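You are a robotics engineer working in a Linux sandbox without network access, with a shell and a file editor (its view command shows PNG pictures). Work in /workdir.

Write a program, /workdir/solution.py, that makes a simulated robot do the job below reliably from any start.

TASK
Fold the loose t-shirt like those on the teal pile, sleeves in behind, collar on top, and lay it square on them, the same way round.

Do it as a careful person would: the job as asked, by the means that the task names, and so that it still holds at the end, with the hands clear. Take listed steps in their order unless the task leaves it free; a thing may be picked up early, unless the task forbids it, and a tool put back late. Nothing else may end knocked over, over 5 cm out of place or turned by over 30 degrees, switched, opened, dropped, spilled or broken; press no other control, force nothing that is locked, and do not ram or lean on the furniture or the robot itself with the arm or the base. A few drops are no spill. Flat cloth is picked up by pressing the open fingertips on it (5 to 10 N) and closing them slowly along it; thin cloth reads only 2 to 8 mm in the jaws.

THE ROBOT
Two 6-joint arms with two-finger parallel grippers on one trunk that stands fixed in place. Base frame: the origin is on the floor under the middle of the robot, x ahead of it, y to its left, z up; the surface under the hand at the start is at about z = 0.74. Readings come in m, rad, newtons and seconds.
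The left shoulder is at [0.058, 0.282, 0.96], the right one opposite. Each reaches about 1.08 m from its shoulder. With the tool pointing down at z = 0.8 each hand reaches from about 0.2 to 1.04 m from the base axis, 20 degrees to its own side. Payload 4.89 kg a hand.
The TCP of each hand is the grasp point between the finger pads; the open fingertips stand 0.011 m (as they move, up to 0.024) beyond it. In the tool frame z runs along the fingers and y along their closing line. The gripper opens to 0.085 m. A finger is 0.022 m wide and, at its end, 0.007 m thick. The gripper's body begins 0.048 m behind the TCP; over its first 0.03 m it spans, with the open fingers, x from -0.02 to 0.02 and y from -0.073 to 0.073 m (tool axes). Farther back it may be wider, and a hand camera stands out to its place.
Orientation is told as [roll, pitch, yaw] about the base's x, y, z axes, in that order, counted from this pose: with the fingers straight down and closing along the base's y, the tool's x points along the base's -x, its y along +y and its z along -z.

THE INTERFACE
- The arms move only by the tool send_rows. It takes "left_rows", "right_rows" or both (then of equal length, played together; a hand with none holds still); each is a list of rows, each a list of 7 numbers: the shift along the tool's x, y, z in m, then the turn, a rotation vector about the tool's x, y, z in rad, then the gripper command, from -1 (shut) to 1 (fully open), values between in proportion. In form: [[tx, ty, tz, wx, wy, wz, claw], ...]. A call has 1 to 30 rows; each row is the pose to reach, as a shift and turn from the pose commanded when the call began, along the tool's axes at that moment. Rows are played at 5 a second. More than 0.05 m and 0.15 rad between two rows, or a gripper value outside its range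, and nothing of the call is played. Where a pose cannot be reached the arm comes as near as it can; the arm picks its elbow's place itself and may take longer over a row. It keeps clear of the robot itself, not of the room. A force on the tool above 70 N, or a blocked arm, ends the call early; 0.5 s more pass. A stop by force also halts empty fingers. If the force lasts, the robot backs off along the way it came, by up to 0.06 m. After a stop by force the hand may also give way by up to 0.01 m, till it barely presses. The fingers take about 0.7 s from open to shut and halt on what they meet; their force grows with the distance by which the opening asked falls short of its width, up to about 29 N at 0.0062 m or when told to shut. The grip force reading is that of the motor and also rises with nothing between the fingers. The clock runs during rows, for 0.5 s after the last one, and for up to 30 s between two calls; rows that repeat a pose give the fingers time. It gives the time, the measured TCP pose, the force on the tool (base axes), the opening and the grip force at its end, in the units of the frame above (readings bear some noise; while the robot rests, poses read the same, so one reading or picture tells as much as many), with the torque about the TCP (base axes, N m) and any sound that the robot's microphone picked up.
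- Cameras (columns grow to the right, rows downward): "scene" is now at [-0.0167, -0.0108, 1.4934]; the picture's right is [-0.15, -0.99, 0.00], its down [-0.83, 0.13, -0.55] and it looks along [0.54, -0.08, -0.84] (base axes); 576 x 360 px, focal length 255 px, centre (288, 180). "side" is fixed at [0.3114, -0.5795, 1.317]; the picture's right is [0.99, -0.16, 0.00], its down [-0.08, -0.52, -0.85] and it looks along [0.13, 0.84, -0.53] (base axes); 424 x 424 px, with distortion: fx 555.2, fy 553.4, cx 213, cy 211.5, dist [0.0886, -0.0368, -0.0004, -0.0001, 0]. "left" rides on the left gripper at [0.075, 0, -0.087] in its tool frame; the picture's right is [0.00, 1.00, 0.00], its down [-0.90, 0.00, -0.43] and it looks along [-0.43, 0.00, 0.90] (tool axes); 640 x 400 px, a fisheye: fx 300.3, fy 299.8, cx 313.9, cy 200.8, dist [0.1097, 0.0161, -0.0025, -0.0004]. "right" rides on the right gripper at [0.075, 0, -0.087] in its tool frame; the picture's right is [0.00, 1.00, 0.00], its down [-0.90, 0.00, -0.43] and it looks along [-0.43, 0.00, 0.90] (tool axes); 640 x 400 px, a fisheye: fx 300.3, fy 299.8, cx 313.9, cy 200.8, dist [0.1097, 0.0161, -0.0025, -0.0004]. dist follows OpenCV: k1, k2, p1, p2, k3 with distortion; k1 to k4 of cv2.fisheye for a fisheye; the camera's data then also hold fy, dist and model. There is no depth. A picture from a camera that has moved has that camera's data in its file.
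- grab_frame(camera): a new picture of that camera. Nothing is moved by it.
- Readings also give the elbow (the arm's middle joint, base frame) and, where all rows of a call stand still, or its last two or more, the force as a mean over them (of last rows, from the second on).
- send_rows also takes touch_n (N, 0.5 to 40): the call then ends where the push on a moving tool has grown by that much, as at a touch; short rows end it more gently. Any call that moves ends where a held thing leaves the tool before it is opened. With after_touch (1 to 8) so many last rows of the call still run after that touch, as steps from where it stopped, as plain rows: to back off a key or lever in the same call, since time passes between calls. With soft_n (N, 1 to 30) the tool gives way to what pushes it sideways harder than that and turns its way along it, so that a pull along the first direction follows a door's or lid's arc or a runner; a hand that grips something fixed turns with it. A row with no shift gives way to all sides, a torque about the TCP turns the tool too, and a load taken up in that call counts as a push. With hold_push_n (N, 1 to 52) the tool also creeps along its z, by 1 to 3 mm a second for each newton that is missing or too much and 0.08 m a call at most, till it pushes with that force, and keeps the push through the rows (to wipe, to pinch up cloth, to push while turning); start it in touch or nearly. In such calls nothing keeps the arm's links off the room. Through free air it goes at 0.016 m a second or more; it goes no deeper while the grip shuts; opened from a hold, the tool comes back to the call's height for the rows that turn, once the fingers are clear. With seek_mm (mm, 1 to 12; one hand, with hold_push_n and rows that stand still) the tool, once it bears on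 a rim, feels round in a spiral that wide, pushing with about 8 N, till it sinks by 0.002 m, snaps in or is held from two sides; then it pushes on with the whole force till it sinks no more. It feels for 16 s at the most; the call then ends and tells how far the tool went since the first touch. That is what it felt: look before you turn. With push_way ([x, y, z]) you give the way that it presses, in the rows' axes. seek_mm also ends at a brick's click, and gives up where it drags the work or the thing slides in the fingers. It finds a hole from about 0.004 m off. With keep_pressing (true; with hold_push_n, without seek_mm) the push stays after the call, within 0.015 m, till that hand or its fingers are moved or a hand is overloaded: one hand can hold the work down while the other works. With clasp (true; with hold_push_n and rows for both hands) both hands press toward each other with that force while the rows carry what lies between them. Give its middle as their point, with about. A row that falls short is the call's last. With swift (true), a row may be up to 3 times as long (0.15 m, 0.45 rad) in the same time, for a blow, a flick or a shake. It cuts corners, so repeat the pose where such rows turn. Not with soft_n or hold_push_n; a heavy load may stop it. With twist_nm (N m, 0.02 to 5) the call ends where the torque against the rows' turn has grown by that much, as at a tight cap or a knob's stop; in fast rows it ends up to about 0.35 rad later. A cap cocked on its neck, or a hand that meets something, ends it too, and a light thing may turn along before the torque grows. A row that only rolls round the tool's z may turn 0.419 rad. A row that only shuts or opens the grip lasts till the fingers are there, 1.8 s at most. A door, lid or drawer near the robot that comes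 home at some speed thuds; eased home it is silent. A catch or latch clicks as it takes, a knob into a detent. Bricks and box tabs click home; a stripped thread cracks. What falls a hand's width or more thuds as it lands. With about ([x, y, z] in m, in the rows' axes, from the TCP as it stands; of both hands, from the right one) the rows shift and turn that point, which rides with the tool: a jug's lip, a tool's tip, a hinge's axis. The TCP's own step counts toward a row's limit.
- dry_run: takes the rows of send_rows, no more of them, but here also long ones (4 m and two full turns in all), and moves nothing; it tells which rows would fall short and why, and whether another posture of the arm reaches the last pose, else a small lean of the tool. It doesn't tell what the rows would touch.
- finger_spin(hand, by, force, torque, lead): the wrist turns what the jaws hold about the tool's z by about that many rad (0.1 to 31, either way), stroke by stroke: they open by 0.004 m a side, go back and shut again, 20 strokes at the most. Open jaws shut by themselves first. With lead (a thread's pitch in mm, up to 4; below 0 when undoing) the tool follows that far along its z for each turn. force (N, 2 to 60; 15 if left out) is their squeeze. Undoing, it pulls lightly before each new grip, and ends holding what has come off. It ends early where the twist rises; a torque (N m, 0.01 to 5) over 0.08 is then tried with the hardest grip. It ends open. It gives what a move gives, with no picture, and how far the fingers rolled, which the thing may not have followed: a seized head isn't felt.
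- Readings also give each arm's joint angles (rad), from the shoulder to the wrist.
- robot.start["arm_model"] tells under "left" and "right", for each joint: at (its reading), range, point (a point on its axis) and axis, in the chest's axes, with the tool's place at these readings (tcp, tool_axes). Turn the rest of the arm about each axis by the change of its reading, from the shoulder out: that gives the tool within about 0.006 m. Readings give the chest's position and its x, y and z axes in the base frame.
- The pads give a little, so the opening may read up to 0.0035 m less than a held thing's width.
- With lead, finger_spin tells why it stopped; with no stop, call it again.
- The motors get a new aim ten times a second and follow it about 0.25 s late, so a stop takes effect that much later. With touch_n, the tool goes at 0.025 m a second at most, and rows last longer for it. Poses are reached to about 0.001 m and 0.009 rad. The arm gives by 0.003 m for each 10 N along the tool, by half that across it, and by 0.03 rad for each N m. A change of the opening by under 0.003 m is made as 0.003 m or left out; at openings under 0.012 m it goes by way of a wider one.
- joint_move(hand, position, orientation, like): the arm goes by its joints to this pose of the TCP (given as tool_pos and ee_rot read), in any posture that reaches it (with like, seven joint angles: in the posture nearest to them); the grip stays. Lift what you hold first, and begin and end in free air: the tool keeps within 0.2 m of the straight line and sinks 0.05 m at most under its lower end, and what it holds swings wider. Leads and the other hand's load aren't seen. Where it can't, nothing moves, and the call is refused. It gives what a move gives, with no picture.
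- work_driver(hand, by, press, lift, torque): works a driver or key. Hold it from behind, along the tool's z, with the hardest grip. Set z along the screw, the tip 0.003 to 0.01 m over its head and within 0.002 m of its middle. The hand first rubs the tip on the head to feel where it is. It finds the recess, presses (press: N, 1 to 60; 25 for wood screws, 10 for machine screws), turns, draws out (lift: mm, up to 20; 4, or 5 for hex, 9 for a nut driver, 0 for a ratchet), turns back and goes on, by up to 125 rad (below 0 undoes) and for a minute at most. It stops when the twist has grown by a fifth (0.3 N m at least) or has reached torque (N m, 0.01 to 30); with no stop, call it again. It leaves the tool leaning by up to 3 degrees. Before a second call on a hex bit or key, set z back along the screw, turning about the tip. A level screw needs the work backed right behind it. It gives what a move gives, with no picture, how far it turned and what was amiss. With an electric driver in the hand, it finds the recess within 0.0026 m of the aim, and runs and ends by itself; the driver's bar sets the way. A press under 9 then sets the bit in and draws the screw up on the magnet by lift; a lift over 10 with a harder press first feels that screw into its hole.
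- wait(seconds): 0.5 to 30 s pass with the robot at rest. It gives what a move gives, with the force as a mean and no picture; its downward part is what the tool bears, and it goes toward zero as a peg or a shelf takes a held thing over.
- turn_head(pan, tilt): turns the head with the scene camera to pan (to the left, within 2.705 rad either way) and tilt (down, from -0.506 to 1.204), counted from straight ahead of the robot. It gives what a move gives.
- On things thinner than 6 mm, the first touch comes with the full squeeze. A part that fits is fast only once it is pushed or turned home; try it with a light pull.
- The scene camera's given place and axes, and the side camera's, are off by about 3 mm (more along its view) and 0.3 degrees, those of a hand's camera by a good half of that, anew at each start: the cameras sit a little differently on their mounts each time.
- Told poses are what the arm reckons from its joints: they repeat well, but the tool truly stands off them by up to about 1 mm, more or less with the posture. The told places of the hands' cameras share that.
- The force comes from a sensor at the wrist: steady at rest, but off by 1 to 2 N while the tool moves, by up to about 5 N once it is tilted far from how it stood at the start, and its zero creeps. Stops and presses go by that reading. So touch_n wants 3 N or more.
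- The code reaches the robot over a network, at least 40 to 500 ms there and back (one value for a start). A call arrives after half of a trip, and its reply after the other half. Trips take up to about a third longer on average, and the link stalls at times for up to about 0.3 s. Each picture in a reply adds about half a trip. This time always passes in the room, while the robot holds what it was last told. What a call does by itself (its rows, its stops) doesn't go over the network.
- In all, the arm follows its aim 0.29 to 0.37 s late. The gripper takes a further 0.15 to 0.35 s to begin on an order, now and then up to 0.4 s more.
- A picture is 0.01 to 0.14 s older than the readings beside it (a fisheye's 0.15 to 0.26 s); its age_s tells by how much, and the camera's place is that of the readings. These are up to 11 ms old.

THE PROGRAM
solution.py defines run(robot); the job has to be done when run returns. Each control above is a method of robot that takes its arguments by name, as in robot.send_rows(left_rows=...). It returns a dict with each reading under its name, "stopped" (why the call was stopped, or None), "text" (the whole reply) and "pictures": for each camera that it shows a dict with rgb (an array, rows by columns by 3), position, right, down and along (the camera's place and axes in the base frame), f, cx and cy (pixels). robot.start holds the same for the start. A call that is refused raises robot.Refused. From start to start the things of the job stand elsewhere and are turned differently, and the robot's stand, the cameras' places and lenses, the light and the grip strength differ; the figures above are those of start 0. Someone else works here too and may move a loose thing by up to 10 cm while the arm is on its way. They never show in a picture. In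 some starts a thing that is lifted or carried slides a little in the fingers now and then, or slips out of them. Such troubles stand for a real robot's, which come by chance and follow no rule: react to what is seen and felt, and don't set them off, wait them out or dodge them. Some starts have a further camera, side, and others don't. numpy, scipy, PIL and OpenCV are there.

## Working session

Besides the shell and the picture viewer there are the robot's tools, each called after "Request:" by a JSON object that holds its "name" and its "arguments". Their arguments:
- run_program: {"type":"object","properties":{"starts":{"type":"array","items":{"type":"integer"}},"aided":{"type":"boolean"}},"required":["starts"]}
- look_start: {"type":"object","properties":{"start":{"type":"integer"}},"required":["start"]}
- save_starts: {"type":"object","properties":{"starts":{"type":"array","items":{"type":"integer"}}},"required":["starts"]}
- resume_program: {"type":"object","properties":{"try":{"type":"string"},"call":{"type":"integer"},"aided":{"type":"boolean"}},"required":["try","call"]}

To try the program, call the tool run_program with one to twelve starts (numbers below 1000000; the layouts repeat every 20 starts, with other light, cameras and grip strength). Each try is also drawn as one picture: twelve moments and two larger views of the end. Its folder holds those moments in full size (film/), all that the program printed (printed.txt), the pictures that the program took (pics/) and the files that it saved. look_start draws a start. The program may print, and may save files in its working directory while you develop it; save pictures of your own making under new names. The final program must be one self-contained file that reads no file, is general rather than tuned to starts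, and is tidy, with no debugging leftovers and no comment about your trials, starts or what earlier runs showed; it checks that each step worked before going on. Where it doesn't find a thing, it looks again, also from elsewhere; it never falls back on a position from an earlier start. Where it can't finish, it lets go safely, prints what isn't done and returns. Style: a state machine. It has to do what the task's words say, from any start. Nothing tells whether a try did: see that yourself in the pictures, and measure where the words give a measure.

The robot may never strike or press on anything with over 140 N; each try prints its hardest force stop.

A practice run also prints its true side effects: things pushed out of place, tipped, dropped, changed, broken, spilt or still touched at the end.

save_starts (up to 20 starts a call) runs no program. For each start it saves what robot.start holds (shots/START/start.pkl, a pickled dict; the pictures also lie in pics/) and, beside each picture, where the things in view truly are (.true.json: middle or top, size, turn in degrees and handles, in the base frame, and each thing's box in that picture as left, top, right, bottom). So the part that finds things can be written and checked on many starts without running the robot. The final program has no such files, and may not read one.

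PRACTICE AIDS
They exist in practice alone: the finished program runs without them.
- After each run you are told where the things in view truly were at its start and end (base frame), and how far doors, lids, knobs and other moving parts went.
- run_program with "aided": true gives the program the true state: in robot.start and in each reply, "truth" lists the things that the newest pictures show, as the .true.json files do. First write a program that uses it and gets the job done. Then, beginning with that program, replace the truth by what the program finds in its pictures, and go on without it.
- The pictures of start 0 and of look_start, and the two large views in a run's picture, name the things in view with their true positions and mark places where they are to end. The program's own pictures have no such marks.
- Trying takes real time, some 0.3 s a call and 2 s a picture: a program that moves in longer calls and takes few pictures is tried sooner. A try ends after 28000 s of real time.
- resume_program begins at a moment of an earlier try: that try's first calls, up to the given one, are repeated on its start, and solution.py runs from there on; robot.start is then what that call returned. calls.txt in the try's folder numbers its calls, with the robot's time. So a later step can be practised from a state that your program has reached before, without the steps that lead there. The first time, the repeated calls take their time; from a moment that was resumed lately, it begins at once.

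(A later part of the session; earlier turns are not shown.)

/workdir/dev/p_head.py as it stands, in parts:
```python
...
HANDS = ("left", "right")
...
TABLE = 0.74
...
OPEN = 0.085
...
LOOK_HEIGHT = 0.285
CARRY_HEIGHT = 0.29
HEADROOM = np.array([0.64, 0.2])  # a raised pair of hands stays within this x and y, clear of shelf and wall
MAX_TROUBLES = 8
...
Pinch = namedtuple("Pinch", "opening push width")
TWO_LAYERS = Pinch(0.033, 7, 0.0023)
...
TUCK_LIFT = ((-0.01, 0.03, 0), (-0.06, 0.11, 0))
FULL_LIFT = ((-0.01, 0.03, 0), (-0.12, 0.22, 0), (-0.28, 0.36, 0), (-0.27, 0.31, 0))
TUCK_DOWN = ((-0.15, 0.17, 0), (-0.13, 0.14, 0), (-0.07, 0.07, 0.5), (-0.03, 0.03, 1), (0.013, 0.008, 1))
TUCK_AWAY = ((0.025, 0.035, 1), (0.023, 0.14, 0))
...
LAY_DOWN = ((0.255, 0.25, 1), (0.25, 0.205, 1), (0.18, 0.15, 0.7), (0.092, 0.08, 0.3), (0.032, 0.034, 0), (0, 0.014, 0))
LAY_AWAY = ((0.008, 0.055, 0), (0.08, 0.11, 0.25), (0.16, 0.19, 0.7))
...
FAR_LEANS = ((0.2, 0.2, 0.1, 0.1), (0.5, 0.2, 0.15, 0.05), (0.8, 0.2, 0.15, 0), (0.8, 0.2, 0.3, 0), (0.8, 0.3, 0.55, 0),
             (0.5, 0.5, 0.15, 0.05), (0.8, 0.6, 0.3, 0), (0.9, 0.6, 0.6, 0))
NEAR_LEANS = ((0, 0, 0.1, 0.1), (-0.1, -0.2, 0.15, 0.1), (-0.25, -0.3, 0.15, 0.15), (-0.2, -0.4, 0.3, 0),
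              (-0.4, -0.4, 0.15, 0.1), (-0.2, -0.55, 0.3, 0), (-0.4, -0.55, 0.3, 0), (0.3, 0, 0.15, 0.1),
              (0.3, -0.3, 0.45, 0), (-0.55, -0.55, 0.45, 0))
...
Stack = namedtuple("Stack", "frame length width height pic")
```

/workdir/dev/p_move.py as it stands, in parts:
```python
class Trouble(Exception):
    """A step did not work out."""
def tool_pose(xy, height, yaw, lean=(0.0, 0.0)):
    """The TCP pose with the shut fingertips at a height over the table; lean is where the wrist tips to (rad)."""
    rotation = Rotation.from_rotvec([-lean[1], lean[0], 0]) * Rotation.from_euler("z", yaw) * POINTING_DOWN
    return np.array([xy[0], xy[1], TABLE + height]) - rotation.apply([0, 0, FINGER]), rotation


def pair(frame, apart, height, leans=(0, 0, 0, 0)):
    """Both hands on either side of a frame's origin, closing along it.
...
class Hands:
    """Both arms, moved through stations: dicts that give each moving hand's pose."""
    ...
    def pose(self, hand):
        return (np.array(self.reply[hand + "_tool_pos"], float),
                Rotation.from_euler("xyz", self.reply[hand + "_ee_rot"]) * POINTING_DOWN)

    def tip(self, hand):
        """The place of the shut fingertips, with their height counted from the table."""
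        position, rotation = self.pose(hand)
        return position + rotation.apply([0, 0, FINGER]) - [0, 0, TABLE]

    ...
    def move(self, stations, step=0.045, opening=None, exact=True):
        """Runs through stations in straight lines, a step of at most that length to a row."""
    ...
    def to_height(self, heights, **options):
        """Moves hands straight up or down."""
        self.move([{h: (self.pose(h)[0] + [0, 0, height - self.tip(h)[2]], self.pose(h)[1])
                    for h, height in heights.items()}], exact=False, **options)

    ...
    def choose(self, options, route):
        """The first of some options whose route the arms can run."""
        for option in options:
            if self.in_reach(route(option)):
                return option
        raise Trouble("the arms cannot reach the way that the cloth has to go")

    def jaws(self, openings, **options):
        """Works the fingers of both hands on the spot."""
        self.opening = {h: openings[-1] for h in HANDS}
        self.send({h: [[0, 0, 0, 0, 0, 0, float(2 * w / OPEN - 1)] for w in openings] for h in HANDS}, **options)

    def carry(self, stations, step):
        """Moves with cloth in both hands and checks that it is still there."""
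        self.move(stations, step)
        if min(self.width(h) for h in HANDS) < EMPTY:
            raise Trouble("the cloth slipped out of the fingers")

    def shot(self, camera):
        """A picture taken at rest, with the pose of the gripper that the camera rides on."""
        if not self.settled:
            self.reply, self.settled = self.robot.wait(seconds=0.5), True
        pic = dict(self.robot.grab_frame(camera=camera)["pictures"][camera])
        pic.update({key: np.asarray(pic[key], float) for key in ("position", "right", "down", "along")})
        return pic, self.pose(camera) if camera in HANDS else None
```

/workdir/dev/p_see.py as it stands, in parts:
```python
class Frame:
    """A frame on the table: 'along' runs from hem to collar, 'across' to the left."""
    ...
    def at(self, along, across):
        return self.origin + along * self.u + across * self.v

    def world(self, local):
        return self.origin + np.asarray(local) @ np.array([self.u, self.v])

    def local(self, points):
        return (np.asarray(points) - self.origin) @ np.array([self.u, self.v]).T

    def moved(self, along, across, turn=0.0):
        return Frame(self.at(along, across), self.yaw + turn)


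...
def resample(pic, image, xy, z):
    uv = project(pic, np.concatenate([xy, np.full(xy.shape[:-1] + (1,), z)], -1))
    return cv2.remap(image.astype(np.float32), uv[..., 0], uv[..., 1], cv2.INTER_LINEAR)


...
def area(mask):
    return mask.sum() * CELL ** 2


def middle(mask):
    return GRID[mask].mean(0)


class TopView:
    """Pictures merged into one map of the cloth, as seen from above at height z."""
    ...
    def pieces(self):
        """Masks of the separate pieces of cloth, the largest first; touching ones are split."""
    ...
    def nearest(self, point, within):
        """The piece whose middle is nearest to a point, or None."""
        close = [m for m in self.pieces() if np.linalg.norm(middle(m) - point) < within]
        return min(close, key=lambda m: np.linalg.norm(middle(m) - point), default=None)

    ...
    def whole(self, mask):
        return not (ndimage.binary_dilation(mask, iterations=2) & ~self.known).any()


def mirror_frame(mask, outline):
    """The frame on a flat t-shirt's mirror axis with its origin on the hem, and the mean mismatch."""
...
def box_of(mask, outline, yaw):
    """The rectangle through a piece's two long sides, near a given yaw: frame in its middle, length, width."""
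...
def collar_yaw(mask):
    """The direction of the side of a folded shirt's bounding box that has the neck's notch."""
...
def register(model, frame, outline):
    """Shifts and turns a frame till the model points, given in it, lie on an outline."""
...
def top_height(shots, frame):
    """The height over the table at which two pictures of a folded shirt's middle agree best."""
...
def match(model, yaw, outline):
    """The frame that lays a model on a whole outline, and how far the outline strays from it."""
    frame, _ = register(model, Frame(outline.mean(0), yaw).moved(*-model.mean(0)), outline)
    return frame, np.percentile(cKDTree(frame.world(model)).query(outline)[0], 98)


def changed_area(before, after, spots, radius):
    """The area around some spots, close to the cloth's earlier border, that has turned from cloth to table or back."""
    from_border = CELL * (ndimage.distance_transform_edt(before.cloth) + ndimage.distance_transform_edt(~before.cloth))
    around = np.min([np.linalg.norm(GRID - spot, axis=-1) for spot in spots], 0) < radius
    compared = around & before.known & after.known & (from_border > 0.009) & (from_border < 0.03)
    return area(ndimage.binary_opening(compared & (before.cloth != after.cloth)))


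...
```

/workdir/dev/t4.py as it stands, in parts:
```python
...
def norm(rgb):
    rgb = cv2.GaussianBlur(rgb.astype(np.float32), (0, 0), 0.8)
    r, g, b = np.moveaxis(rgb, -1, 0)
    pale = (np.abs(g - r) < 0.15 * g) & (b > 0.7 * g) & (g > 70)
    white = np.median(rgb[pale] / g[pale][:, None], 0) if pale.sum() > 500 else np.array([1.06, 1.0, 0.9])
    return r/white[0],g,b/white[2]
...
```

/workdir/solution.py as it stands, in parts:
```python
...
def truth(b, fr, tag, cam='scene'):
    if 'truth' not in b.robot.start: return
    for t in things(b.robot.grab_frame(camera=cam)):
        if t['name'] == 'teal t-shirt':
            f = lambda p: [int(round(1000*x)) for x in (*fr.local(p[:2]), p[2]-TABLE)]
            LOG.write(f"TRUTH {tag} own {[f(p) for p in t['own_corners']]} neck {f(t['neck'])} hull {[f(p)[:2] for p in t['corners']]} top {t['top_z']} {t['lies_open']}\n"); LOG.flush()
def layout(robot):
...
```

```bash
cd /workdir; cat > dev/p_job.py <<'E'


class Job:
    """The state machine. Each state is a method that returns the next one, or None at the end."""

    def __init__(self, robot):
        self.robot, self.hands = robot, Hands(robot)
        self.shirt = None  # frame on the shirt's hem
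        self.centre = None  # where the shirt's middle was seen last
        self.flat = None  # the flat shirt's outline in that frame
        self.view = None  # the newest view of the shirt
        self.pile = None
        self.tucked = ()  # the sides (1 left, -1 right) that lie folded under
        self.handled = None  # the side that was lifted last
        self.laid = None  # the frame at which the folded shirt was put down
        self.troubles = 0

    def run(self):
        state = self.find
        while state:
            try:
                state = state()
            except (Trouble, self.robot.Refused) as trouble:
                state = self.recover(trouble)

    # ---- states

    def find(self):
        """Finds shirt and pile roughly, looking again from other places till both have been seen."""
        shirt = pile = None
        for place in (None, (0.52, 0.1), (0.45, -0.2), (0.62, -0.1)):
            shots = []
            if place:
                self.robot.turn_head(pan=float(np.arctan2(place[1] - 0.15, place[0])), tilt=1.0)
                shots = self.look_with_both(Frame(place, 0), 0.13)
            view = TopView(shots + [self.hands.shot("scene")], TABLE + 0.015)
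            for mask in view.pieces():
                if area(mask) > 0.065 and shirt is None:
                    shirt = mask, view.outline(mask)
                elif 0.02 < area(mask) <= 0.065 and pile is None:
                    pile = Frame(middle(mask), collar_yaw(mask))
            if shirt and pile:
                self.centre = middle(shirt[0])
                self.shirt = self.shirt or mirror_frame(*shirt)[0]
                self.pile = self.measure_stack(pile)
                return self.inspect
        raise Trouble("the loose shirt and its pile are not both in sight")

    def inspect(self):
        """Looks how far the shirt is folded and picks the next step."""
        mask, outline = self.survey()
        if self.flat is None:
            frame, mismatch = mirror_frame(mask, outline)
            if mismatch > 0.006:
                raise Trouble("the shirt does not lie flat and open")
            self.shirt, self.flat = frame, frame.local(outline)
        fits = {tucked: match(self.model(tucked), self.shirt.yaw, outline) for tucked in ((), (1,), (-1,), (1, -1))}
        self.tucked = min(fits, key=lambda tucked: fits[tucked][1])
        frame, stray = fits[self.tucked]
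        if stray > 0.016:
            return self.spread
        self.shirt = frame
        if len(self.tucked) == 2:
            return self.stack
        if self.tucked:
            self.shirt, _ = register(self.flat[self.tucked[0] * self.flat[:, 1] < 0.04], frame, outline)
        return self.tuck

    def tuck(self):
        """Folds the next side under, with its sleeve."""
        side = -self.tucked[0] if self.tucked else 1
        self.lift_side(side, self.fold_line(side), TWO_LAYERS, TUCK_LIFT)
        return self.inspect

    def spread(self):
        """Lifts a rumpled shirt by its good side till it hangs straight, and lays it out again."""
        self.count(Trouble("the shirt lies rumpled"))
        if self.handled is None:
            return self.inspect
        side, outline = -self.handled, self.view.outline(self.view.nearest(self.centre, 0.1))
        fits = []
        for tucked in ((), (side,)):
            model = self.model(tucked)
            frame, distances = register(model[side * model[:, 1] > 0.06], self.shirt, outline)
            fits.append((np.percentile(distances, 75), tucked, frame))
        misfit, tucked, frame = min(fits, key=lambda fit: fit[0])
        if misfit > 0.008:
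            return self.give_up("the shirt is too rumpled to be spread out")
        self.shirt = frame
        line = self.fold_line(side) - [0, side * 0.022 * len(tucked)]
        self.lift_side(side, line, TWO_LAYERS, FULL_LIFT)
        self.handled = -side
        return self.inspect

    def stack(self):
        """Folds the strip in half and lays it on the pile."""
        self.pile = self.measure_stack(self.pile.frame)
        mask, outline = self.survey()
        if match(self.model(self.tucked), self.shirt.yaw, outline)[1] > 0.016:
            return self.inspect
        strip, length, width = box_of(mask, outline, self.shirt.yaw)
        crease = strip.moved(min(length / 2 - self.pile.length - 0.011, 0), 0)
        self.lay_on_pile(crease, width, 0.0)
        return self.verify

    def verify(self):
        """Checks that the pile has grown by a shirt and that nothing hangs over."""
        self.hands.move([{"left": tool_pose((0.5, 0.1), 0.27, -1.2)}], opening=OPEN, exact=False)
        result = self.measure_stack(self.pile.frame)
        grown = result.height - self.pile.height
        excess = max(result.length - self.pile.length, result.width - self.pile.width)
        if grown > 0.01 and excess < 0.028:
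            print("Done: the shirt lies folded on its pile.")
            return None
        return self.give_up("the shirt does not lie square on its pile")

    def recover(self, trouble):
        """Lets go and starts over from a new look."""
        print(f"Trouble: {trouble}")
        self.let_go()
        self.troubles += 1
        if self.troubles >= MAX_TROUBLES:
            return self.give_up(trouble)
        if self.laid:
            return self.verify
        return self.inspect if self.pile and self.centre is not None else self.find

    def count(self, trouble):
        print(f"Trouble: {trouble}")
        self.troubles += 1
        if self.troubles >= MAX_TROUBLES:
            raise trouble

    def give_up(self, reason):
        self.let_go()
        left = "squaring the shirt on the pile" if self.laid else "folding the shirt and laying it on the pile"
        print(f"Not done: {left} ({reason}).")

    # ---- looking

    def look_with_both(self, frame, apart):
        frame = Frame(np.minimum(frame.origin, HEADROOM), frame.yaw)
        lowest = min(self.hands.tip(h)[2] for h in HANDS)
        self.hands.move([pair(frame, apart, height) for height in (min(lowest, LOOK_HEIGHT), LOOK_HEIGHT)],
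                        opening=OPEN, exact=False)
        return [self.hands.shot(h) for h in HANDS]

    def survey(self):
        """The shirt's mask and outline, from both hands' cameras above it."""
        for apart in (0.13, 0.13, 0.17):
            self.view = TopView(self.look_with_both(Frame(self.centre, self.shirt.yaw), apart), TABLE + 0.004)
            mask = self.view.nearest(self.centre, 0.2)
            if mask is None:
                break
            self.centre = middle(mask)
            if self.view.whole(mask):
                return mask, self.view.outline(mask)
        self.centre = None
        raise Trouble("the shirt is not where it was")

    def measure_stack(self, frame):
        """Measures the pile from two places above it, starting from a guess."""
        if self.hands.tip("right")[2] < 0.2:
            self.look_with_both(Frame(self.centre, self.shirt.yaw), 0.13)
        for _ in range(3):
            shots, first = [], min(0, HEADROOM[0] - frame.at(0.06, 0)[0])
            for along in (first, first + 0.08):
                above = tool_pose(frame.at(along, 0.058), LOOK_HEIGHT, frame.yaw + np.pi / 2, 0.14 * frame.v)
                self.hands.move([{"right": above}], opening=OPEN, exact=False)
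                shots.append(self.hands.shot("right"))
            height = top_height(shots, frame)
            view = TopView(shots, TABLE + height - 0.008)
            mask = view.nearest(frame.origin, 0.15)
            if mask is None:
                break
            guess, frame = frame, Frame(middle(mask), frame.yaw if self.pile else collar_yaw(mask))
            if view.whole(mask):
                frame, length, width = box_of(mask, view.outline(mask), frame.yaw)
                if np.linalg.norm(frame.origin - guess.origin) < 0.035 and abs(frame.yaw - guess.yaw) < 0.2:
                    return Stack(frame, length, width, height, shots[0][0])
        self.centre = None
        raise Trouble("the pile is not where it was")

    def fold_line(self, side):
        """The two pinch spots of a side's fold line, at the hem and the shoulder, in the shirt's frame."""
        across = self.pile.width / 2 - 0.001
        shoulder = self.flat[np.abs(np.abs(self.flat[:, 1]) - across) < 0.004, 0].max()
        return np.array([[0.02, side * (across + 0.003)], [shoulder - 0.024, side * (across - 0.001)]])

    def model(self, tucked):
        """The outline that the shirt should have with these sides folded under."""
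        points = self.flat
        for side in tucked:
            hem, shoulder = self.fold_line(side) + [[-0.02, -side * 0.003], [0.024, -side * 0.003]]
            points = np.vstack([points[side * points[:, 1] < side * shoulder[1]], np.linspace(hem, shoulder, 200)])
        return points

    # ---- handling

    def pinch(self, poses, kind, radius):
        """Pinches the cloth up; poses gives the station at a height, radius how far around it to check the cloth."""
        hands = self.hands
        hands.move([poses(0.06)], opening=kind.opening)
        close = TopView([hands.shot(h) for h in HANDS], TABLE + 0.004)
        if changed_area(self.view, close, [hands.tip(h)[:2] for h in HANDS], radius) > 0.009 * radius ** 2:
            raise Trouble("the shirt has been moved")
        hands.move([poses(0.012)])
        hands.jaws([kind.opening] * 6, hold_push_n=kind.push)
        closing = np.linspace(kind.opening, 0.012, 1 + round((kind.opening - 0.012) / 0.007))
        hands.jaws([*closing[1:], 0], hold_push_n=kind.push)
        if min(hands.width(h) for h in HANDS) < kind.width:
            hands.jaws(closing[::-1], hold_push_n=kind.push)
            raise Trouble("a pinch missed some of the layers")

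    def lift_side(self, side, line, kind, lift):
        """Lifts the shirt by a line along one side and lays it down with what hangs outside that line underneath."""
        shirt, outward = self.shirt, side * self.shirt.v
        taut = line + [[-0.002, 0], [0.002, 0]]

        def station(order, spots, out, height, lean=0):
            poses = {}
            for hand, spot in zip(order, shirt.world(spots) + out * outward):
                under_shelf = spot[0] > HEADROOM[0] and height > 0.2
                back = min((spot[0] - HEADROOM[0]) / 0.25, 0.8) if under_shelf else 0
                poses[hand] = tool_pose(spot, height, shirt.yaw, 0.15 * lean * outward - [back, 0])
            return poses

        def route(order, way):
            return [station(order, taut, *point) for point in way]

        order = self.hands.choose((HANDS[::-side], HANDS[::side]),
                                  lambda order: route(order, ((0, 0.06, 0), (0, 0, 0)) + lift + TUCK_DOWN + TUCK_AWAY))
        self.pinch(lambda height: station(order, line, 0, height), kind, 0.13)
        self.handled = side
        try:
            self.hands.carry(route(order, lift + TUCK_DOWN), 0.025)
        except Trouble:
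            self.hands.move(route(order, TUCK_DOWN[-2:]), 0.025, exact=False)
            raise
        self.hands.jaws([0.02])
        self.hands.move(route(order, TUCK_AWAY), 0.03)

    def lay_on_pile(self, crease, width, height):
        """Pinches the shirt across a crease, lets it hang doubled, and lays it on the pile."""
        hands, apart = self.hands, width / 2 - 0.024
        back = max(0.1, (crease.origin[0] - HEADROOM[0] + 0.04) / 0.25)
        hanging = pair(crease, apart, CARRY_HEIGHT, (back, back, 0.1, 0.1))

        def route(way, far, near):
            fold = self.pile.frame.moved(FOUR_LAYERS.opening / 2 - 0.009 - self.pile.length / 2, 0)
            return [pair(fold.moved(ahead, 0), apart, self.pile.height + over, share * np.array(far) + (1 - share) * np.array(near))
                    for ahead, over, share in way]

        def plan(lead):
            beyond = self.pile.frame.at(self.pile.length / 2 + 0.05, -apart)[0] - HEADROOM[0] - 0.04
            clear = [leans for leans in FAR_LEANS if 0.3 * np.sin(leans[1]) > beyond]
            far = hands.choose(clear, lambda far: lead + route(LAY_DOWN[:2], far, far))
            return far, hands.choose(NEAR_LEANS, lambda near: lead + route(LAY_DOWN + LAY_AWAY, far, near))

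        leans = plan([hanging])
        self.pinch(lambda above: pair(crease, apart, height + above), FOUR_LAYERS, 0.3)
        hands.carry([pair(crease, apart, height + 0.1), hanging], 0.025)
        for _ in range(3):
            hands.carry(route(LAY_DOWN[:1], *leans), 0.025)
            pic, _ = hands.shot("right")
            frame, agreement = follow(self.pile.pic, self.pile.frame, TABLE + self.pile.height, pic)
            if agreement < 0.7 or (np.linalg.norm(frame.origin - self.pile.frame.origin) < 0.008
                                   and abs(frame.yaw - self.pile.frame.yaw) < 0.06):
                break
            self.pile = self.pile._replace(frame=frame, pic=pic)
            leans = plan([])
        self.laid = self.pile.frame
        hands.carry(route(LAY_DOWN[1:], *leans), 0.02)
        hands.jaws([0.028])
        hands.move(route(LAY_AWAY, *leans), 0.03)

    def let_go(self):
        """Sets down what the hands hold, opens them and raises them clear of the cloth."""
        hands = self.hands

        def ground(hand):
            on_pile = self.pile and np.linalg.norm(hands.tip(hand)[:2] - self.pile.frame.origin) < 0.2
            return self.pile.height if on_pile else 0.0

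        steps = []
        if any(hands.opening[h] == 0 for h in HANDS):
            steps += [lambda: hands.to_height({h: ground(h) + 0.015 for h in HANDS}, step=0.025), lambda: hands.jaws([0.028])]
        if any(hands.tip(h)[2] < 0.14 for h in HANDS) or steps:
            steps += [lambda: hands.to_height({h: max(hands.tip(h)[2], 0.16) for h in HANDS})]
        for step in steps:
            try:
                step()
            except (Trouble, self.robot.Refused) as trouble:
                print(f"Trouble while letting go: {trouble}")


def run(robot):
    Job(robot).run()
E
cat > dev/p_dev.py <<'E'


import time, sys, pickle
T0 = time.time()
np.set_printoptions(suppress=True, precision=3, linewidth=200)
LOG = open('log.txt', 'a'); _print = print
def log(*a): _print(*a, file=LOG, flush=True)
def print(*a): _print(*a); log('>>', *a)
def things(r):
    T = r.get('truth') or []
    return T['things'] if isinstance(T, dict) else T
def layout(robot):
    C = [(0.539,-0.014),(0.506,0.06),(0.512,0.069),(0.478,0.013),(0.477,0.009),(0.497,0.13),(0.501,0.008),(0.54,0.176),(0.534,0.049),(0.511,-0.014),(0.512,0.068),(0.508,0.002),(0.514,-0.024),(0.481,0.11),(0.524,0.085),(0.504,0.043),(0.545,0.063),(0.526,0.066),(0.633,0.099),(0.457,0.084)]
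    t = [t for t in things(robot.start) if t['name'] == 'teal t-shirt']
    return int(np.argmin(np.linalg.norm(np.array(C)-t[0]['centre'][:2], axis=1))) if t else 0
def dump(name, shots):
    pickle.dump([(p, None if q is None else (q[0], q[1].as_quat())) for p, q in shots], open(name+'.pkl', 'wb'))
def ortho(pic, fr, z, a0, a1, w, res=0.001):
    A, B = np.meshgrid(np.arange(a1, a0, -res), np.arange(w, -w, -res), indexing='ij')
    return np.uint8(resample(pic, pic['rgb'], fr.world(np.stack([A, B], -1)), z))[..., ::-1].copy()
def shirt_line(T, fr):
    for t in T:
        if t['name'] == 'teal t-shirt':
            f = lambda p: [int(round(1000*x)) for x in (*fr.local(p[:2]), p[2]-TABLE)]
            return f"own {[f(p) for p in t['own_corners']]} neck {f(t['neck'])} hull {[f(p)[:2] for p in t['corners']]} top {t['top_z']} {t['lies_open']}".replace(', ', ',')
def pile_frame(T):
    P = [t for t in T if 'folded' in t['name'] and t['centre'][2] > 0.76]
    return Frame(P[0]['centre'][:2], np.radians(P[0]['yaw'] + 90)) if P else None
class Spy:
    def __init__(s, r): s.r = r; s.T = []; s.hook = None
    def __getattr__(s, n): return getattr(s.r, n)
    def grab_frame(s, **k):
        x = s.r.grab_frame(**k); s.T = things(x); return x
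    def send_rows(s, **k):
        if s.hook: k = s.hook(k)
        x = s.r.send_rows(**k)
        if x['stopped'] or 'out of reach' in x['text']: log('  !!', x['stopped'], [l[:200] for l in x['text'].split('\n') if 'reach' in l], [x[h + '_tool_pos'] for h in HANDS])
        return x
def wrap(cls, name, after):
    f = getattr(cls, name)
    def g(self, *a, **k):
        r = f(self, *a, **k); after(self, r, *a); return r
    setattr(cls, name, g)
SEEN = []
wrap(Hands, 'shot', lambda s, r, *a: SEEN.append(r))
grips = lambda b: ' '.join(f"{b.width(h)*1000:.1f}/{b.reply[h+'_grip_force']:.0f}" for h in HANDS)
wrap(Job, 'pinch', lambda s, r, *a: log('  pinch', grips(s.hands)))
wrap(Hands, 'choose', lambda s, r, *a: log('  chose', r))
def after_stack(s, r, *a):
    tf = pile_frame(s.robot.T); s.tf = tf or getattr(s, 'tf', None); dump('stack%d' % len(SEEN), SEEN[-2:])
    log('  stack', np.round([r.length, r.width, r.height], 3), *([np.round(1000 * tf.local(r.frame.at(-r.length / 2, 0))), round(np.degrees(r.frame.yaw - tf.yaw), 1)] if tf else []))
    if s.laid:
        fr = s.tf or s.pile.frame.moved(0.1145 - s.pile.length / 2, 0)
        log('END', shirt_line(s.robot.T, fr.moved(-0.1145, 0)))
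        o = ortho(r.pic, fr, TABLE + 0.06, -0.15, 0.15, 0.15)[:300, :300].copy(); cv2.rectangle(o, (150 - 95, 150 - 114), (150 + 95, 150 + 114), (0, 0, 255)); cv2.imwrite('end.png', o)
wrap(Job, 'measure_stack', after_stack)
def after_inspect(s, r):
    dump('view%d' % len(SEEN), SEEN[-2:])
    log(f"inspect t={s.hands.reply['time']:.0f}", s.tucked, '->', r.__name__, shirt_line(s.robot.T, s.shirt))
wrap(Job, 'inspect', after_inspect)
_follow = follow
def follow(e, frame, z, pic):
    r = _follow(e, frame, z, pic); log('  follow', np.round(1000 * frame.local(r[0].origin)), round(r[0].yaw - frame.yaw, 2), round(r[1], 2)); return r
def run(robot):
    spy = Spy(robot); job = Job(spy); vary(layout(robot), spy, job); job.run(); log('wall', round(time.time() - T0))
E
cat > dev/v1.py <<'E'
def vary(k, spy, job):
    global FOUR_LAYERS
    FOUR_LAYERS = Pinch((0.06, 0.07)[k % 2], 10, 0.0046); log('PARAM', k, FOUR_LAYERS)
E
cat > dev/mk.sh <<'E'
cd /workdir
if [ -n "$1" ]; then cat dev/p_head.py dev/p_see.py dev/p_move.py dev/p_job.py dev/p_dev.py dev/$1.py > solution.py; else cat dev/p_head.py dev/p_see.py dev/p_move.py dev/p_job.py > solution.py; fi
python3 -m py_compile solution.py; python3 -m pyflakes solution.py 2>/dev/null; rm -rf __pycache__
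E
sh dev/mk.sh v1
```

```text
(no output)
```

Request:
{"name": "run_program", "arguments": {"starts": [40,41,44,47,48,51,52,53,54,58,59,45], "aided": true}}

```text
start 40: the program ran to its end; ended at 300 s after 149 calls; force stops 0; side effects: none; picture: runs/012_start40/film.png
truly, at the start (base frame, m): teal t-shirt middle [0.539, -0.014, 0.742], its own corners (two of the hem, then the upper outer ends) [[0.309, 0.154, 0.742], [0.306, -0.179, 0.742], [0.652, -0.267, 0.743], [0.656, 0.237, 0.743]], the middle of its top edge [0.742, -0.015, 0.742], 100% lying open; folded teal t-shirt middle [0.374, -0.401, 0.771], turned -61.0 degrees; folded teal t-shirt middle [0.376, -0.393, 0.75], turned -63.0 degrees
truly, at the end (base frame, m): teal t-shirt middle [0.553, 0.023, 0.748], its own corners (two of the hem, then the upper outer ends) [[0.307, 0.096, 0.745], [0.373, -0.093, 0.757], [0.677, -0.159, 0.749], [0.656, 0.013, 0.741]], the middle of its top edge [0.74, 0.093, 0.742], 67% lying open; folded teal t-shirt middle [0.374, -0.401, 0.771], turned -61.0 degrees; folded teal t-shirt middle [0.376, -0.393, 0.75], turned -63.0 degrees
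Trouble: the shirt lies rumpled
Trouble: a pinch missed some of the layers
Trouble: a pinch missed some of the layers
Trouble: the shirt lies rumpled
Trouble: the shirt lies rumpled
Trouble: the shirt lies rumpled
Trouble: the shirt lies rumpled
Trouble: the shirt lies rumpled
Trouble: the shirt lies rumpled
Not done: folding the shirt and laying it on the pile (the shirt lies rumpled).

start 41: the program ran to its end; ended at 149 s after 76 calls; force stops 0; side effects: none; picture: runs/012_start41/film.png
truly, at the start (base frame, m): teal t-shirt middle [0.506, 0.06, 0.742], its own corners (two of the hem, then the upper outer ends) [[0.255, 0.195, 0.742], [0.298, -0.135, 0.742], [0.653, -0.175, 0.743], [0.587, 0.325, 0.743]], the middle of its top edge [0.707, 0.086, 0.742], 100% lying open; folded teal t-shirt middle [0.366, -0.332, 0.771], turned -118.0 degrees; folded teal t-shirt middle [0.374, -0.329, 0.75], turned -120.0 degrees
truly, at the end (base frame, m): teal t-shirt middle [0.354, -0.325, 0.796], its own corners (two of the hem, then the upper outer ends) [[0.46, -0.323, 0.791], [0.39, -0.401, 0.802], [0.417, -0.294, 0.802], [0.389, -0.344, 0.79]], the middle of its top edge [0.452, -0.378, 0.783], 28% lying open; folded teal t-shirt middle [0.365, -0.332, 0.771], turned -118.0 degrees; folded teal t-shirt middle [0.373, -0.329, 0.75], turned -120.0 degrees
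Done: the shirt lies folded on its pile.

start 44: the program ran to its end; ended at 123 s after 76 calls; force stops 0; side effects: none; picture: runs/012_start44/film.png
truly, at the start (base frame, m): teal t-shirt middle [0.477, 0.01, 0.742], its own corners (two of the hem, then the upper outer ends) [[0.213, 0.118, 0.742], [0.29, -0.206, 0.742], [0.647, -0.209, 0.743], [0.53, 0.282, 0.743]], the middle of its top edge [0.674, 0.057, 0.742], 100% lying open; folded teal t-shirt middle [0.385, -0.423, 0.771], turned -79.0 degrees; folded teal t-shirt middle [0.39, -0.415, 0.75], turned -82.0 degrees
truly, at the end (base frame, m): teal t-shirt middle [0.376, -0.424, 0.795], its own corners (two of the hem, then the upper outer ends) [[0.454, -0.359, 0.786], [0.47, -0.451, 0.794], [0.411, -0.367, 0.8], [0.429, -0.409, 0.788]], the middle of its top edge [0.491, -0.404, 0.783], 30% lying open; folded teal t-shirt middle [0.384, -0.424, 0.771], turned -79.0 degrees; folded teal t-shirt middle [0.389, -0.416, 0.75], turned -82.0 degrees
truly, parts that move: brown mailer left inner wall turns from 90 (shut) to 0 (open) degrees: 0 at the start, 0 to 0 on the way, 0 at the end
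Done: the shirt lies folded on its pile.

start 47: the program ran to its end; ended at 128 s after 84 calls; force stops 0; side effects: none; picture: runs/012_start47/film.png
truly, at the start (base frame, m): teal t-shirt middle [0.54, 0.176, 0.742], its own corners (two of the hem, then the upper outer ends) [[0.278, 0.29, 0.742], [0.349, -0.036, 0.742], [0.706, -0.046, 0.743], [0.598, 0.447, 0.743]], the middle of its top edge [0.738, 0.22, 0.742], 100% lying open; folded teal t-shirt middle [0.475, -0.292, 0.771], turned -70.0 degrees; folded teal t-shirt middle [0.478, -0.285, 0.75], turned -72.0 degrees
truly, at the end (base frame, m): teal t-shirt middle [0.547, 0.152, 0.747], its own corners (two of the hem, then the upper outer ends) [[0.303, 0.172, 0.742], [0.357, -0.01, 0.752], [0.703, -0.007, 0.742], [0.667, 0.147, 0.741]], the middle of its top edge [0.718, 0.248, 0.742], 68% lying open; folded teal t-shirt middle [0.475, -0.292, 0.771], turned -70.0 degrees
Trouble: stopped in row 3 (left hand): the held thing left the tool; the commanded pose is now the measured one
Trouble: the shirt lies rumpled
Trouble: the shirt lies rumpled
Not done: folding the shirt and laying it on the pile (the shirt is too rumpled to be spread out).

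start 48: the program ran to its end; ended at 120 s after 74 calls; force stops 0; side effects: none; picture: runs/012_start48/film.png
truly, at the start (base frame, m): teal t-shirt middle [0.534, 0.049, 0.742], its own corners (two of the hem, then the upper outer ends) [[0.277, 0.172, 0.742], [0.335, -0.155, 0.742], [0.691, -0.179, 0.743], [0.603, 0.318, 0.743]], the middle of its top edge [0.734, 0.085, 0.742], 100% lying open; folded teal t-shirt middle [0.41, -0.376, 0.771], turned -65.0 degrees; folded teal t-shirt middle [0.413, -0.368, 0.75], turned -67.0 degrees
truly, at the end (base frame, m): teal t-shirt middle [0.396, -0.377, 0.795], its own corners (two of the hem, then the upper outer ends) [[0.446, -0.262, 0.79], [0.493, -0.359, 0.798], [0.411, -0.32, 0.806], [0.426, -0.325, 0.794]], the middle of its top edge [0.501, -0.34, 0.784], 30% lying open; folded teal t-shirt middle [0.409, -0.376, 0.771], turned -65.0 degrees; folded teal t-shirt middle [0.412, -0.368, 0.75], turned -67.0 degrees
truly, parts that move: brown mailer left inner wall turns from 90 (shut) to 0 (open) degrees: 0 at the start, 0 to 0 on the way, 0 at the end; brown mailer left wall top turns from 90 (shut) to 0 (open) degrees: 0 at the start, 0 to 0 on the way, 0 at the end; brown mailer left outer wall turns from 90 (shut) to 0 (open) degrees: -0 at the start, -0 to -0 on the way, -0 at the end; brown mailer left back ear turns from 90 (shut) to 0 (open) degrees: 0 at the start, 0 to 0 on the way, 0 at the end; brown mailer left lid wing turns from 90 (shut) to 0 (open) degrees: 0 at the start, 0 to 0 on the way, 0 at the end
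Done: the shirt lies folded on its pile.

start 51: the program ran to its end; ended at 132 s after 75 calls; force stops 0; side effects: none; picture: runs/012_start51/film.png
truly, at the start (base frame, m): teal t-shirt middle [0.508, 0.003, 0.742], its own corners (two of the hem, then the upper outer ends) [[0.291, 0.188, 0.742], [0.264, -0.144, 0.742], [0.601, -0.258, 0.743], [0.643, 0.245, 0.743]], the middle of its top edge [0.71, -0.014, 0.742], 100% lying open; folded teal t-shirt middle [0.471, -0.422, 0.771], turned -80.0 degrees; folded teal t-shirt middle [0.476, -0.415, 0.75], turned -82.0 degrees
truly, at the end (base frame, m): teal t-shirt middle [0.458, -0.424, 0.795], its own corners (two of the hem, then the upper outer ends) [[0.54, -0.377, 0.786], [0.554, -0.453, 0.792], [0.485, -0.361, 0.804], [0.501, -0.431, 0.787]], the middle of its top edge [0.57, -0.4, 0.783], 28% lying open; folded teal t-shirt middle [0.469, -0.422, 0.771], turned -80.0 degrees; folded teal t-shirt middle [0.475, -0.415, 0.75], turned -82.0 degrees
truly, parts that move: brown mailer left inner wall turns from 90 (shut) to 0 (open) degrees: 0 at the start, 0 to 0 on the way, 0 at the end
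Done: the shirt lies folded on its pile.

start 52: the program ran to its end; ended at 131 s after 76 calls; force stops 0; side effects: none; picture: runs/012_start52/film.png
truly, at the start (base frame, m): teal t-shirt middle [0.514, -0.024, 0.742], its own corners (two of the hem, then the upper outer ends) [[0.276, 0.133, 0.742], [0.29, -0.2, 0.742], [0.64, -0.271, 0.743], [0.614, 0.232, 0.741]], the middle of its top edge [0.717, -0.015, 0.742], 100% lying open; folded teal t-shirt middle [0.365, -0.353, 0.771], turned -62.0 degrees; folded teal t-shirt middle [0.367, -0.345, 0.75], turned -65.0 degrees
truly, at the end (base frame, m): teal t-shirt middle [0.359, -0.357, 0.795], its own corners (two of the hem, then the upper outer ends) [[0.419, -0.28, 0.788], [0.465, -0.368, 0.786], [0.385, -0.296, 0.8], [0.401, -0.355, 0.79]], the middle of its top edge [0.462, -0.306, 0.783], 29% lying open; folded teal t-shirt middle [0.363, -0.355, 0.771], turned -63.0 degrees; folded teal t-shirt middle [0.366, -0.346, 0.75], turned -65.0 degrees
Trouble: an arm fell short of its goal
Done: the shirt lies folded on its pile.

start 53: the program ran to its end; ended at 168 s after 88 calls; force stops 0; side effects: none; picture: runs/012_start53/film.png
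truly, at the start (base frame, m): teal t-shirt middle [0.481, 0.11, 0.742], its own corners (two of the hem, then the upper outer ends) [[0.26, 0.29, 0.742], [0.24, -0.043, 0.742], [0.581, -0.149, 0.743], [0.611, 0.355, 0.743]], the middle of its top edge [0.684, 0.098, 0.742], 100% lying open; folded teal t-shirt middle [0.522, -0.348, 0.771], turned -72.0 degrees; folded teal t-shirt middle [0.525, -0.341, 0.75], turned -75.0 degrees
truly, at the end (base frame, m): teal t-shirt middle [0.513, -0.352, 0.795], its own corners (two of the hem, then the upper outer ends) [[0.588, -0.28, 0.786], [0.626, -0.39, 0.786], [0.536, -0.308, 0.796], [0.554, -0.331, 0.788]], the middle of its top edge [0.624, -0.318, 0.783], 28% lying open; folded teal t-shirt middle [0.52, -0.349, 0.771], turned -72.0 degrees; folded teal t-shirt middle [0.525, -0.341, 0.75], turned -75.0 degrees
truly, parts that move: brown mailer left inner wall turns from 90 (shut) to 0 (open) degrees: 0 at the start, 0 to 0 on the way, 0 at the end
Trouble: the shirt lies rumpled
Trouble: a pinch missed some of the layers
Done: the shirt lies folded on its pile.

start 54: the program ran to its end; ended at 162 s after 77 calls; force stops 0; side effects: none; picture: runs/012_start54/film.png
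truly, at the start (base frame, m): teal t-shirt middle [0.524, 0.085, 0.742], its own corners (two of the hem, then the upper outer ends) [[0.274, 0.222, 0.742], [0.315, -0.109, 0.742], [0.669, -0.151, 0.743], [0.607, 0.349, 0.743]], the middle of its top edge [0.725, 0.11, 0.742], 100% lying open; folded teal t-shirt middle [0.409, -0.44, 0.771], turned -110.0 degrees; folded teal t-shirt middle [0.417, -0.436, 0.75], turned -113.0 degrees
truly, at the end (base frame, m): teal t-shirt middle [0.402, -0.439, 0.793], its own corners (two of the hem, then the upper outer ends) [[0.502, -0.435, 0.79], [0.46, -0.543, 0.787], [0.468, -0.42, 0.797], [0.451, -0.454, 0.787]], the middle of its top edge [0.51, -0.479, 0.783], 31% lying open; folded teal t-shirt middle [0.407, -0.439, 0.771], turned -111.0 degrees; folded teal t-shirt middle [0.416, -0.436, 0.75], turned -113.0 degrees; bead tin middle [0.36, -0.705, 0.749], turned -82.0 degrees
truly, parts that move: brown mailer left inner wall turns from 90 (shut) to 0 (open) degrees: 0 at the start, 0 to 0 on the way, 0 at the end; brown mailer left wall top turns from 90 (shut) to 0 (open) degrees: 0 at the start, 0 to 0 on the way, 0 at the end; brown mailer left outer wall turns from 90 (shut) to 0 (open) degrees: -0 at the start, -0 to -0 on the way, -0 at the end; brown mailer left front ear turns from 90 (shut) to 0 (open) degrees: -0 at the start, -0 to -0 on the way, -0 at the end; brown mailer left back ear turns from 90 (shut) to 0 (open) degrees: 0 at the start, 0 to 0 on the way, 0 at the end
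Done: the shirt lies folded on its pile.

start 58: the program ran to its end; ended at 136 s after 76 calls; force stops 0; side effects: none; picture: runs/012_start58/film.png
truly, at the start (base frame, m): teal t-shirt middle [0.633, 0.099, 0.742], its own corners (two of the hem, then the upper outer ends) [[0.381, 0.233, 0.742], [0.426, -0.097, 0.742], [0.781, -0.136, 0.743], [0.713, 0.364, 0.743]], the middle of its top edge [0.834, 0.126, 0.742], 100% lying open; folded teal t-shirt middle [0.543, -0.336, 0.771], turned -93.0 degrees; folded teal t-shirt middle [0.549, -0.331, 0.75], turned -96.0 degrees
truly, at the end (base frame, m): teal t-shirt middle [0.535, -0.334, 0.794], its own corners (two of the hem, then the upper outer ends) [[0.639, -0.278, 0.787], [0.623, -0.383, 0.792], [0.581, -0.286, 0.795], [0.575, -0.359, 0.794]], the middle of its top edge [0.649, -0.333, 0.783], 29% lying open; folded teal t-shirt middle [0.542, -0.336, 0.771], turned -93.0 degrees; folded teal t-shirt middle [0.549, -0.331, 0.75], turned -96.0 degrees
truly, parts that move: brown mailer left inner wall turns from 90 (shut) to 0 (open) degrees: 0 at the start, 0 to 0 on the way, 0 at the end; brown mailer left wall top turns from 90 (shut) to 0 (open) degrees: 0 at the start, 0 to 0 on the way, 0 at the end; brown mailer left outer wall turns from 90 (shut) to 0 (open) degrees: -0 at the start, -0 to -0 on the way, -0 at the end
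Done: the shirt lies folded on its pile.

start 59: the program ran to its end; ended at 119 s after 74 calls; force stops 0; side effects: none; picture: runs/012_start59/film.png
truly, at the start (base frame, m): teal t-shirt middle [0.457, 0.084, 0.742], its own corners (two of the hem, then the upper outer ends) [[0.205, 0.217, 0.742], [0.251, -0.113, 0.742], [0.605, -0.15, 0.743], [0.535, 0.349, 0.743]], the middle of its top edge [0.658, 0.112, 0.742], 100% lying open; folded teal t-shirt middle [0.417, -0.356, 0.771], turned -75.0 degrees; folded teal t-shirt middle [0.421, -0.348, 0.75], turned -77.0 degrees
truly, at the end (base frame, m): teal t-shirt middle [0.405, -0.357, 0.794], its own corners (two of the hem, then the upper outer ends) [[0.482, -0.299, 0.786], [0.484, -0.372, 0.799], [0.426, -0.294, 0.802], [0.458, -0.333, 0.787]], the middle of its top edge [0.517, -0.328, 0.783], 29% lying open; folded teal t-shirt middle [0.416, -0.356, 0.771], turned -75.0 degrees; folded teal t-shirt middle [0.42, -0.349, 0.75], turned -77.0 degrees
truly, parts that move: brown mailer left inner wall turns from 90 (shut) to 0 (open) degrees: 0 at the start, 0 to 0 on the way, 0 at the end; brown mailer left outer wall turns from 90 (shut) to 0 (open) degrees: -0 at the start, -0 to -0 on the way, -0 at the end
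Done: the shirt lies folded on its pile.

start 45: the program ran to its end; ended at 130 s after 74 calls; force stops 0; side effects: none; picture: runs/012_start45/film.png
truly, at the start (base frame, m): teal t-shirt middle [0.497, 0.13, 0.742], its own corners (two of the hem, then the upper outer ends) [[0.283, 0.319, 0.742], [0.25, -0.013, 0.742], [0.585, -0.131, 0.743], [0.636, 0.37, 0.743]], the middle of its top edge [0.699, 0.111, 0.742], 100% lying open; folded teal t-shirt middle [0.459, -0.355, 0.771], turned -56.0 degrees; folded teal t-shirt middle [0.461, -0.347, 0.75], turned -59.0 degrees
truly, at the end (base frame, m): teal t-shirt middle [0.454, -0.361, 0.794], its own corners (two of the hem, then the upper outer ends) [[0.507, -0.264, 0.791], [0.557, -0.344, 0.793], [0.47, -0.298, 0.798], [0.503, -0.358, 0.792]], the middle of its top edge [0.548, -0.299, 0.783], 29% lying open; folded teal t-shirt middle [0.458, -0.356, 0.771], turned -56.0 degrees; folded teal t-shirt middle [0.46, -0.347, 0.75], turned -59.0 degrees
truly, parts that move: brown mailer left inner wall turns from 90 (shut) to 0 (open) degrees: 0 at the start, 0 to 0 on the way, 0 at the end; brown mailer left lid wing turns from 90 (shut) to 0 (open) degrees: 0 at the start, 0 to 0 on the way, 0 at the end
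Done: the shirt lies folded on its pile.
```

```bash
cd /workdir; for k in 40 47 53; do echo == $k; cut -c1-200 runs/012_start$k/log.txt | head -24; done; grep '!!' runs/012_start52/log.txt | cut -c1-300; for k in 41 44 48 51 52 53 54 58 59 45; do echo "$k $(grep PARAM runs/012_start$k/log.txt | cut -c6-28) $(grep -E '^  stack' runs/012_start$k/log.txt | tail -2 | cut -c8- | tr -d '\n') $(grep follow runs/012_start$k/log.txt)"; grep END runs/012_start$k/log.txt; done
```

```text
== 40
PARAM 0 Pinch(opening=0.06, push=10, width=0.0046)
  stack [0.225 0.179 0.037] [-113.    2.] 0.5
inspect t=16 () -> tuck own [[0,165,2],[0,-168,2],[346,-254,3],[347,250,3]] neck [435,-1,2] hull [[0,165],[0,-168],[346,-254],[347,250]] top 0.748 1.0
  chose ('right', 'left')
  pinch 3.1/37 4.5/13
inspect t=50 (1,) -> tuck own [[1,43,2],[1,-167,3],[347,-254,2],[338,-53,1]] neck [433,-2,2] hull [[3,97],[1,-167],[347,-254],[422,83]] top 0.759 0.8
  chose ('left', 'right')
  pinch 2.5/24 3.9/23
inspect t=81 (1, -1) -> spread own [[2,39,2],[12,-45,2],[341,28,5],[335,-64,1]] neck [429,-22,2] hull [[7,83],[2,-115],[423,-110],[422,59]] top 0.773 0.53
>> Trouble: the shirt lies rumpled
  chose ('left', 'right')
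>> Trouble: a pinch missed some of the layers
inspect t=106 (1, -1) -> stack own [[6,51,2],[16,-29,2],[342,47,5],[339,-45,1]] neck [432,2,2] hull [[5,90],[9,-97],[428,-85],[424,79]] top 0.773 0.52
  stack [0.225 0.179 0.037] [-112.    2.] 0.3
  chose (0.2, 0.2, 0.1, 0.1)
  chose (-0.25, -0.3, 0.15, 0.15)
>> Trouble: a pinch missed some of the layers
inspect t=152 (1, -1) -> spread own [[12,64,2],[23,-30,2],[331,48,5],[326,-45,1]] neck [420,3,2] hull [[15,103],[17,-99],[414,-86],[411,84]] top 0.773 0.5
>> Trouble: the shirt lies rumpled
  chose ('left', 'right')
  pinch 2.5/26 4.5/37
inspect t=188 (1,) -> spread own [[15,26,2],[58,-141,2],[370,-214,2],[356,-41,1]] neck [430,31,2] hull [[11,85],[57,-153],[370,-214],[416,90]] top 0.767 0.67
>> Trouble: the shirt lies rumpled
  chose ('left', 'right')
== 47
PARAM 7 Pinch(opening=0.07, push=10, width=0.0046)
  stack [0.224 0.179 0.032] [-115.   -1.] 0.8
inspect t=12 () -> tuck own [[0,167,2],[0,-167,2],[347,-252,3],[346,252,3]] neck [434,1,2] hull [[0,167],[0,-167],[347,-252],[346,252]] top 0.748 1.0
  chose ('right', 'left')
  pinch 3.6/22 3.9/22
inspect t=38 (1,) -> tuck own [[-1,35,2],[0,-166,2],[346,-253,2],[336,-68,1]] neck [432,-1,2] hull [[2,90],[0,-166],[346,-253],[424,83]] top 0.759 0.78
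  chose ('right', 'left')
  pinch 3.6/22 3.9/22
inspect t=64 (1, -1) -> stack own [[1,47,2],[6,-29,1],[342,57,6],[337,-58,1]] neck [433,1,2] hull [[5,100],[4,-88],[427,-87],[425,86]] top 0.761 0.54
  stack [0.223 0.179 0.033] [-114.   -1.] 0.7
  chose (0.2, 0.2, 0.1, 0.1)
  chose (0, 0, 0.1, 0.1)
  !! stopped in row 3 (left hand): the held thing left the tool; the commanded pose is now the measured one [] [[0.4969, 0.2384, 0.7647], [0.5282, 0.1108, 0.7655]]
>> Trouble: stopped in row 3 (left hand): the held thing left the tool; the commanded pose is now the measured one
inspect t=93 (1, -1) -> spread own [[19,55,2],[21,-35,1],[321,59,6],[318,-57,1]] neck [411,2,2] hull [[27,102],[22,-93],[406,-86],[404,89]] top 0.774 0.5
>> Trouble: the shirt lies rumpled
  chose ('right', 'left')
  pinch 4.5/7 3.3/22
inspect t=127 (-1,) -> spread own [[2,38,2],[15,-152,12],[353,-224,2],[351,-66,1]] neck [423,22,2] hull [[23,90],[15,-152],[353,-224],[429,70]] top 0.77 0.68
>> Trouble: the shirt lies rumpled
>> Not done: folding the shirt and laying it on the pile (the shirt is too rumpled to be spread out).
wall 1335
== 53
PARAM 13 Pinch(opening=0.07, push=10, width=0.0046)
  stack [0.224 0.178 0.037] [-110.   -2.] 0.6
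inspect t=14 () -> tuck own [[3,168,2],[1,-165,2],[347,-253,3],[350,252,3]] neck [437,-1,2] hull [[1,-165],[347,-253],[350,252],[3,168]] top 0.748 1.0
  chose ('right', 'left')
  pinch 4.6/9 4.9/8
inspect t=47 (1,) -> tuck own [[0,31,2],[2,-164,3],[348,-254,2],[340,-70,1]] neck [435,-1,2] hull [[2,-164],[348,-254],[427,83],[7,94]] top 0.758 0.78
  chose ('left', 'right')
  pinch 4.2/11 4.2/12
inspect t=80 (1, -1) -> spread own [[2,30,2],[6,-50,1],[345,12,5],[338,-86,1]] neck [432,-22,2] hull [[4,-109],[426,-110],[426,61],[8,86]] top 0.764 0.53
>> Trouble: the shirt lies rumpled
  chose ('right', 'left')
>> Trouble: a pinch missed some of the layers
inspect t=106 (1, -1) -> stack own [[4,38,2],[9,-34,2],[347,36,5],[343,-62,1]] neck [434,3,2] hull [[7,-90],[429,-84],[425,84],[8,94]] top 0.764 0.51
  stack [0.225 0.179 0.035] [-111.   -2.] 0.4
  chose (0.2, 0.2, 0.1, 0.1)
  chose (0, 0, 0.1, 0.1)
  pinch 7.2/16 7.2/24
  follow [ 2. -2.] 0.0 0.97
  stack [0.23  0.18  0.068] [-109.   -2.] -1.1
END own [[200,45,46],[203,-72,46],[142,34,56],[152,7,48]] neck [223,-3,43] hull [[14,83],[16,-91],[218,-92],[215,86]] top 0.814 0.28
>> Done: the shirt lies folded on its pile.
wall 1720
41  1 Pinch(opening=0.07,   [0.224 0.179 0.038] [-112.   -3.] 0.6 [0.226 0.182 0.069] [-115.   -3.] 0.3   follow [ 0. -2.] 0.0 0.98
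END own [[194,53,51],[169,-49,62],[143,58,62],[141,1,50]] neck [213,0,43] hull [[10,-83],[214,-89],[209,93],[11,91]] top 0.82 0.28
44  4 Pinch(opening=0.06,   [0.225 0.179 0.035] [-111.    0.] 0.3 [0.23  0.189 0.068] [-109.   -1.] 0.7   follow [0. 0.] 0.0 0.98
END own [[196,50,46],[194,-43,54],[152,51,60],[162,6,48]] neck [223,-1,43] hull [[8,91],[10,-95],[222,-90],[216,95]] top 0.815 0.3
48  8 Pinch(opening=0.06,   [0.224 0.179 0.037] [-110.    1.] 0.5 [0.228 0.194 0.068] [-115.   -2.] 3.3   follow [-0. -2.] 0.0 0.98
END own [[196,88,50],[198,-20,58],[140,50,66],[151,39,54]] neck [213,-6,44] hull [[9,94],[12,-97],[213,-90],[206,92]] top 0.816 0.3
51  11 Pinch(opening=0.07,  [0.224 0.179 0.035] [-114.   -4.] 0.7 [0.229 0.179 0.068] [-115.   -8.] 2.5   follow [0. 0.] 0.0 0.98
END own [[192,32,46],[193,-45,52],[141,57,64],[144,-14,47]] neck [218,4,43] hull [[12,82],[12,-91],[218,-84],[211,94]] top 0.816 0.28
52  12 Pinch(opening=0.06,  [0.224 0.179 0.033] [-112.   -1.] 0.4 [0.227 0.187 0.066] [-107.   -3.] 1.3   follow [0. 0.] 0.0 0.98
END own [[198,41,48],[199,-58,46],[161,43,60],[148,-17,50]] neck [225,-1,43] hull [[12,87],[20,-93],[223,-90],[217,98]] top 0.817 0.29
53  13 Pinch(opening=0.07,  [0.225 0.179 0.035] [-111.   -2.] 0.4 [0.23  0.18  0.068] [-109.   -2.] -1.1   follow [ 2. -2.] 0.0 0.97
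END own [[200,45,46],[203,-72,46],[142,34,56],[152,7,48]] neck [223,-3,43] hull [[14,83],[16,-91],[218,-92],[215,86]] top 0.814 0.28
54  14 Pinch(opening=0.06,  [0.224 0.179 0.033] [-111.    1.] -0.2 [0.231 0.195 0.063] [-107.   -1.] -1.3   follow [0. 0.] 0.0 0.98
END own [[202,38,50],[201,-78,47],[165,40,57],[161,2,47]] neck [225,0,43] hull [[13,-91],[217,-101],[215,99],[13,93]] top 0.815 0.31
58  18 Pinch(opening=0.06,  [0.223 0.178 0.036] [-109.   -1.] 0.1 [0.233 0.188 0.063] [-112.   -4.] 2.5   follow [ 2. -2.] 0.0 0.98
END own [[208,63,47],[198,-43,52],[151,52,55],[149,-21,54]] neck [221,9,43] hull [[14,86],[9,-95],[213,-90],[208,102]] top 0.814 0.29
59  19 Pinch(opening=0.07,  [0.223 0.179 0.036] [-111.    1.] 0.8 [0.229 0.185 0.069] [-114.   -2.] 3.0   follow [0. 0.] 0.0 0.98
END own [[193,38,46],[176,-33,59],[140,57,62],[161,11,47]] neck [219,1,43] hull [[11,92],[9,-96],[220,-88],[206,101]] top 0.814 0.29
45  5 Pinch(opening=0.07,   [0.223 0.179 0.035] [-109.   -2.] 0.1 [0.227 0.183 0.067] [-107.   -2.] -1.0   follow [ 2. -0.] 0.0 0.98
END own [[207,49,51],[203,-45,53],[157,41,58],[151,-27,52]] neck [221,-3,43] hull [[12,87],[12,-93],[212,-97],[213,95]] top 0.816 0.29
```

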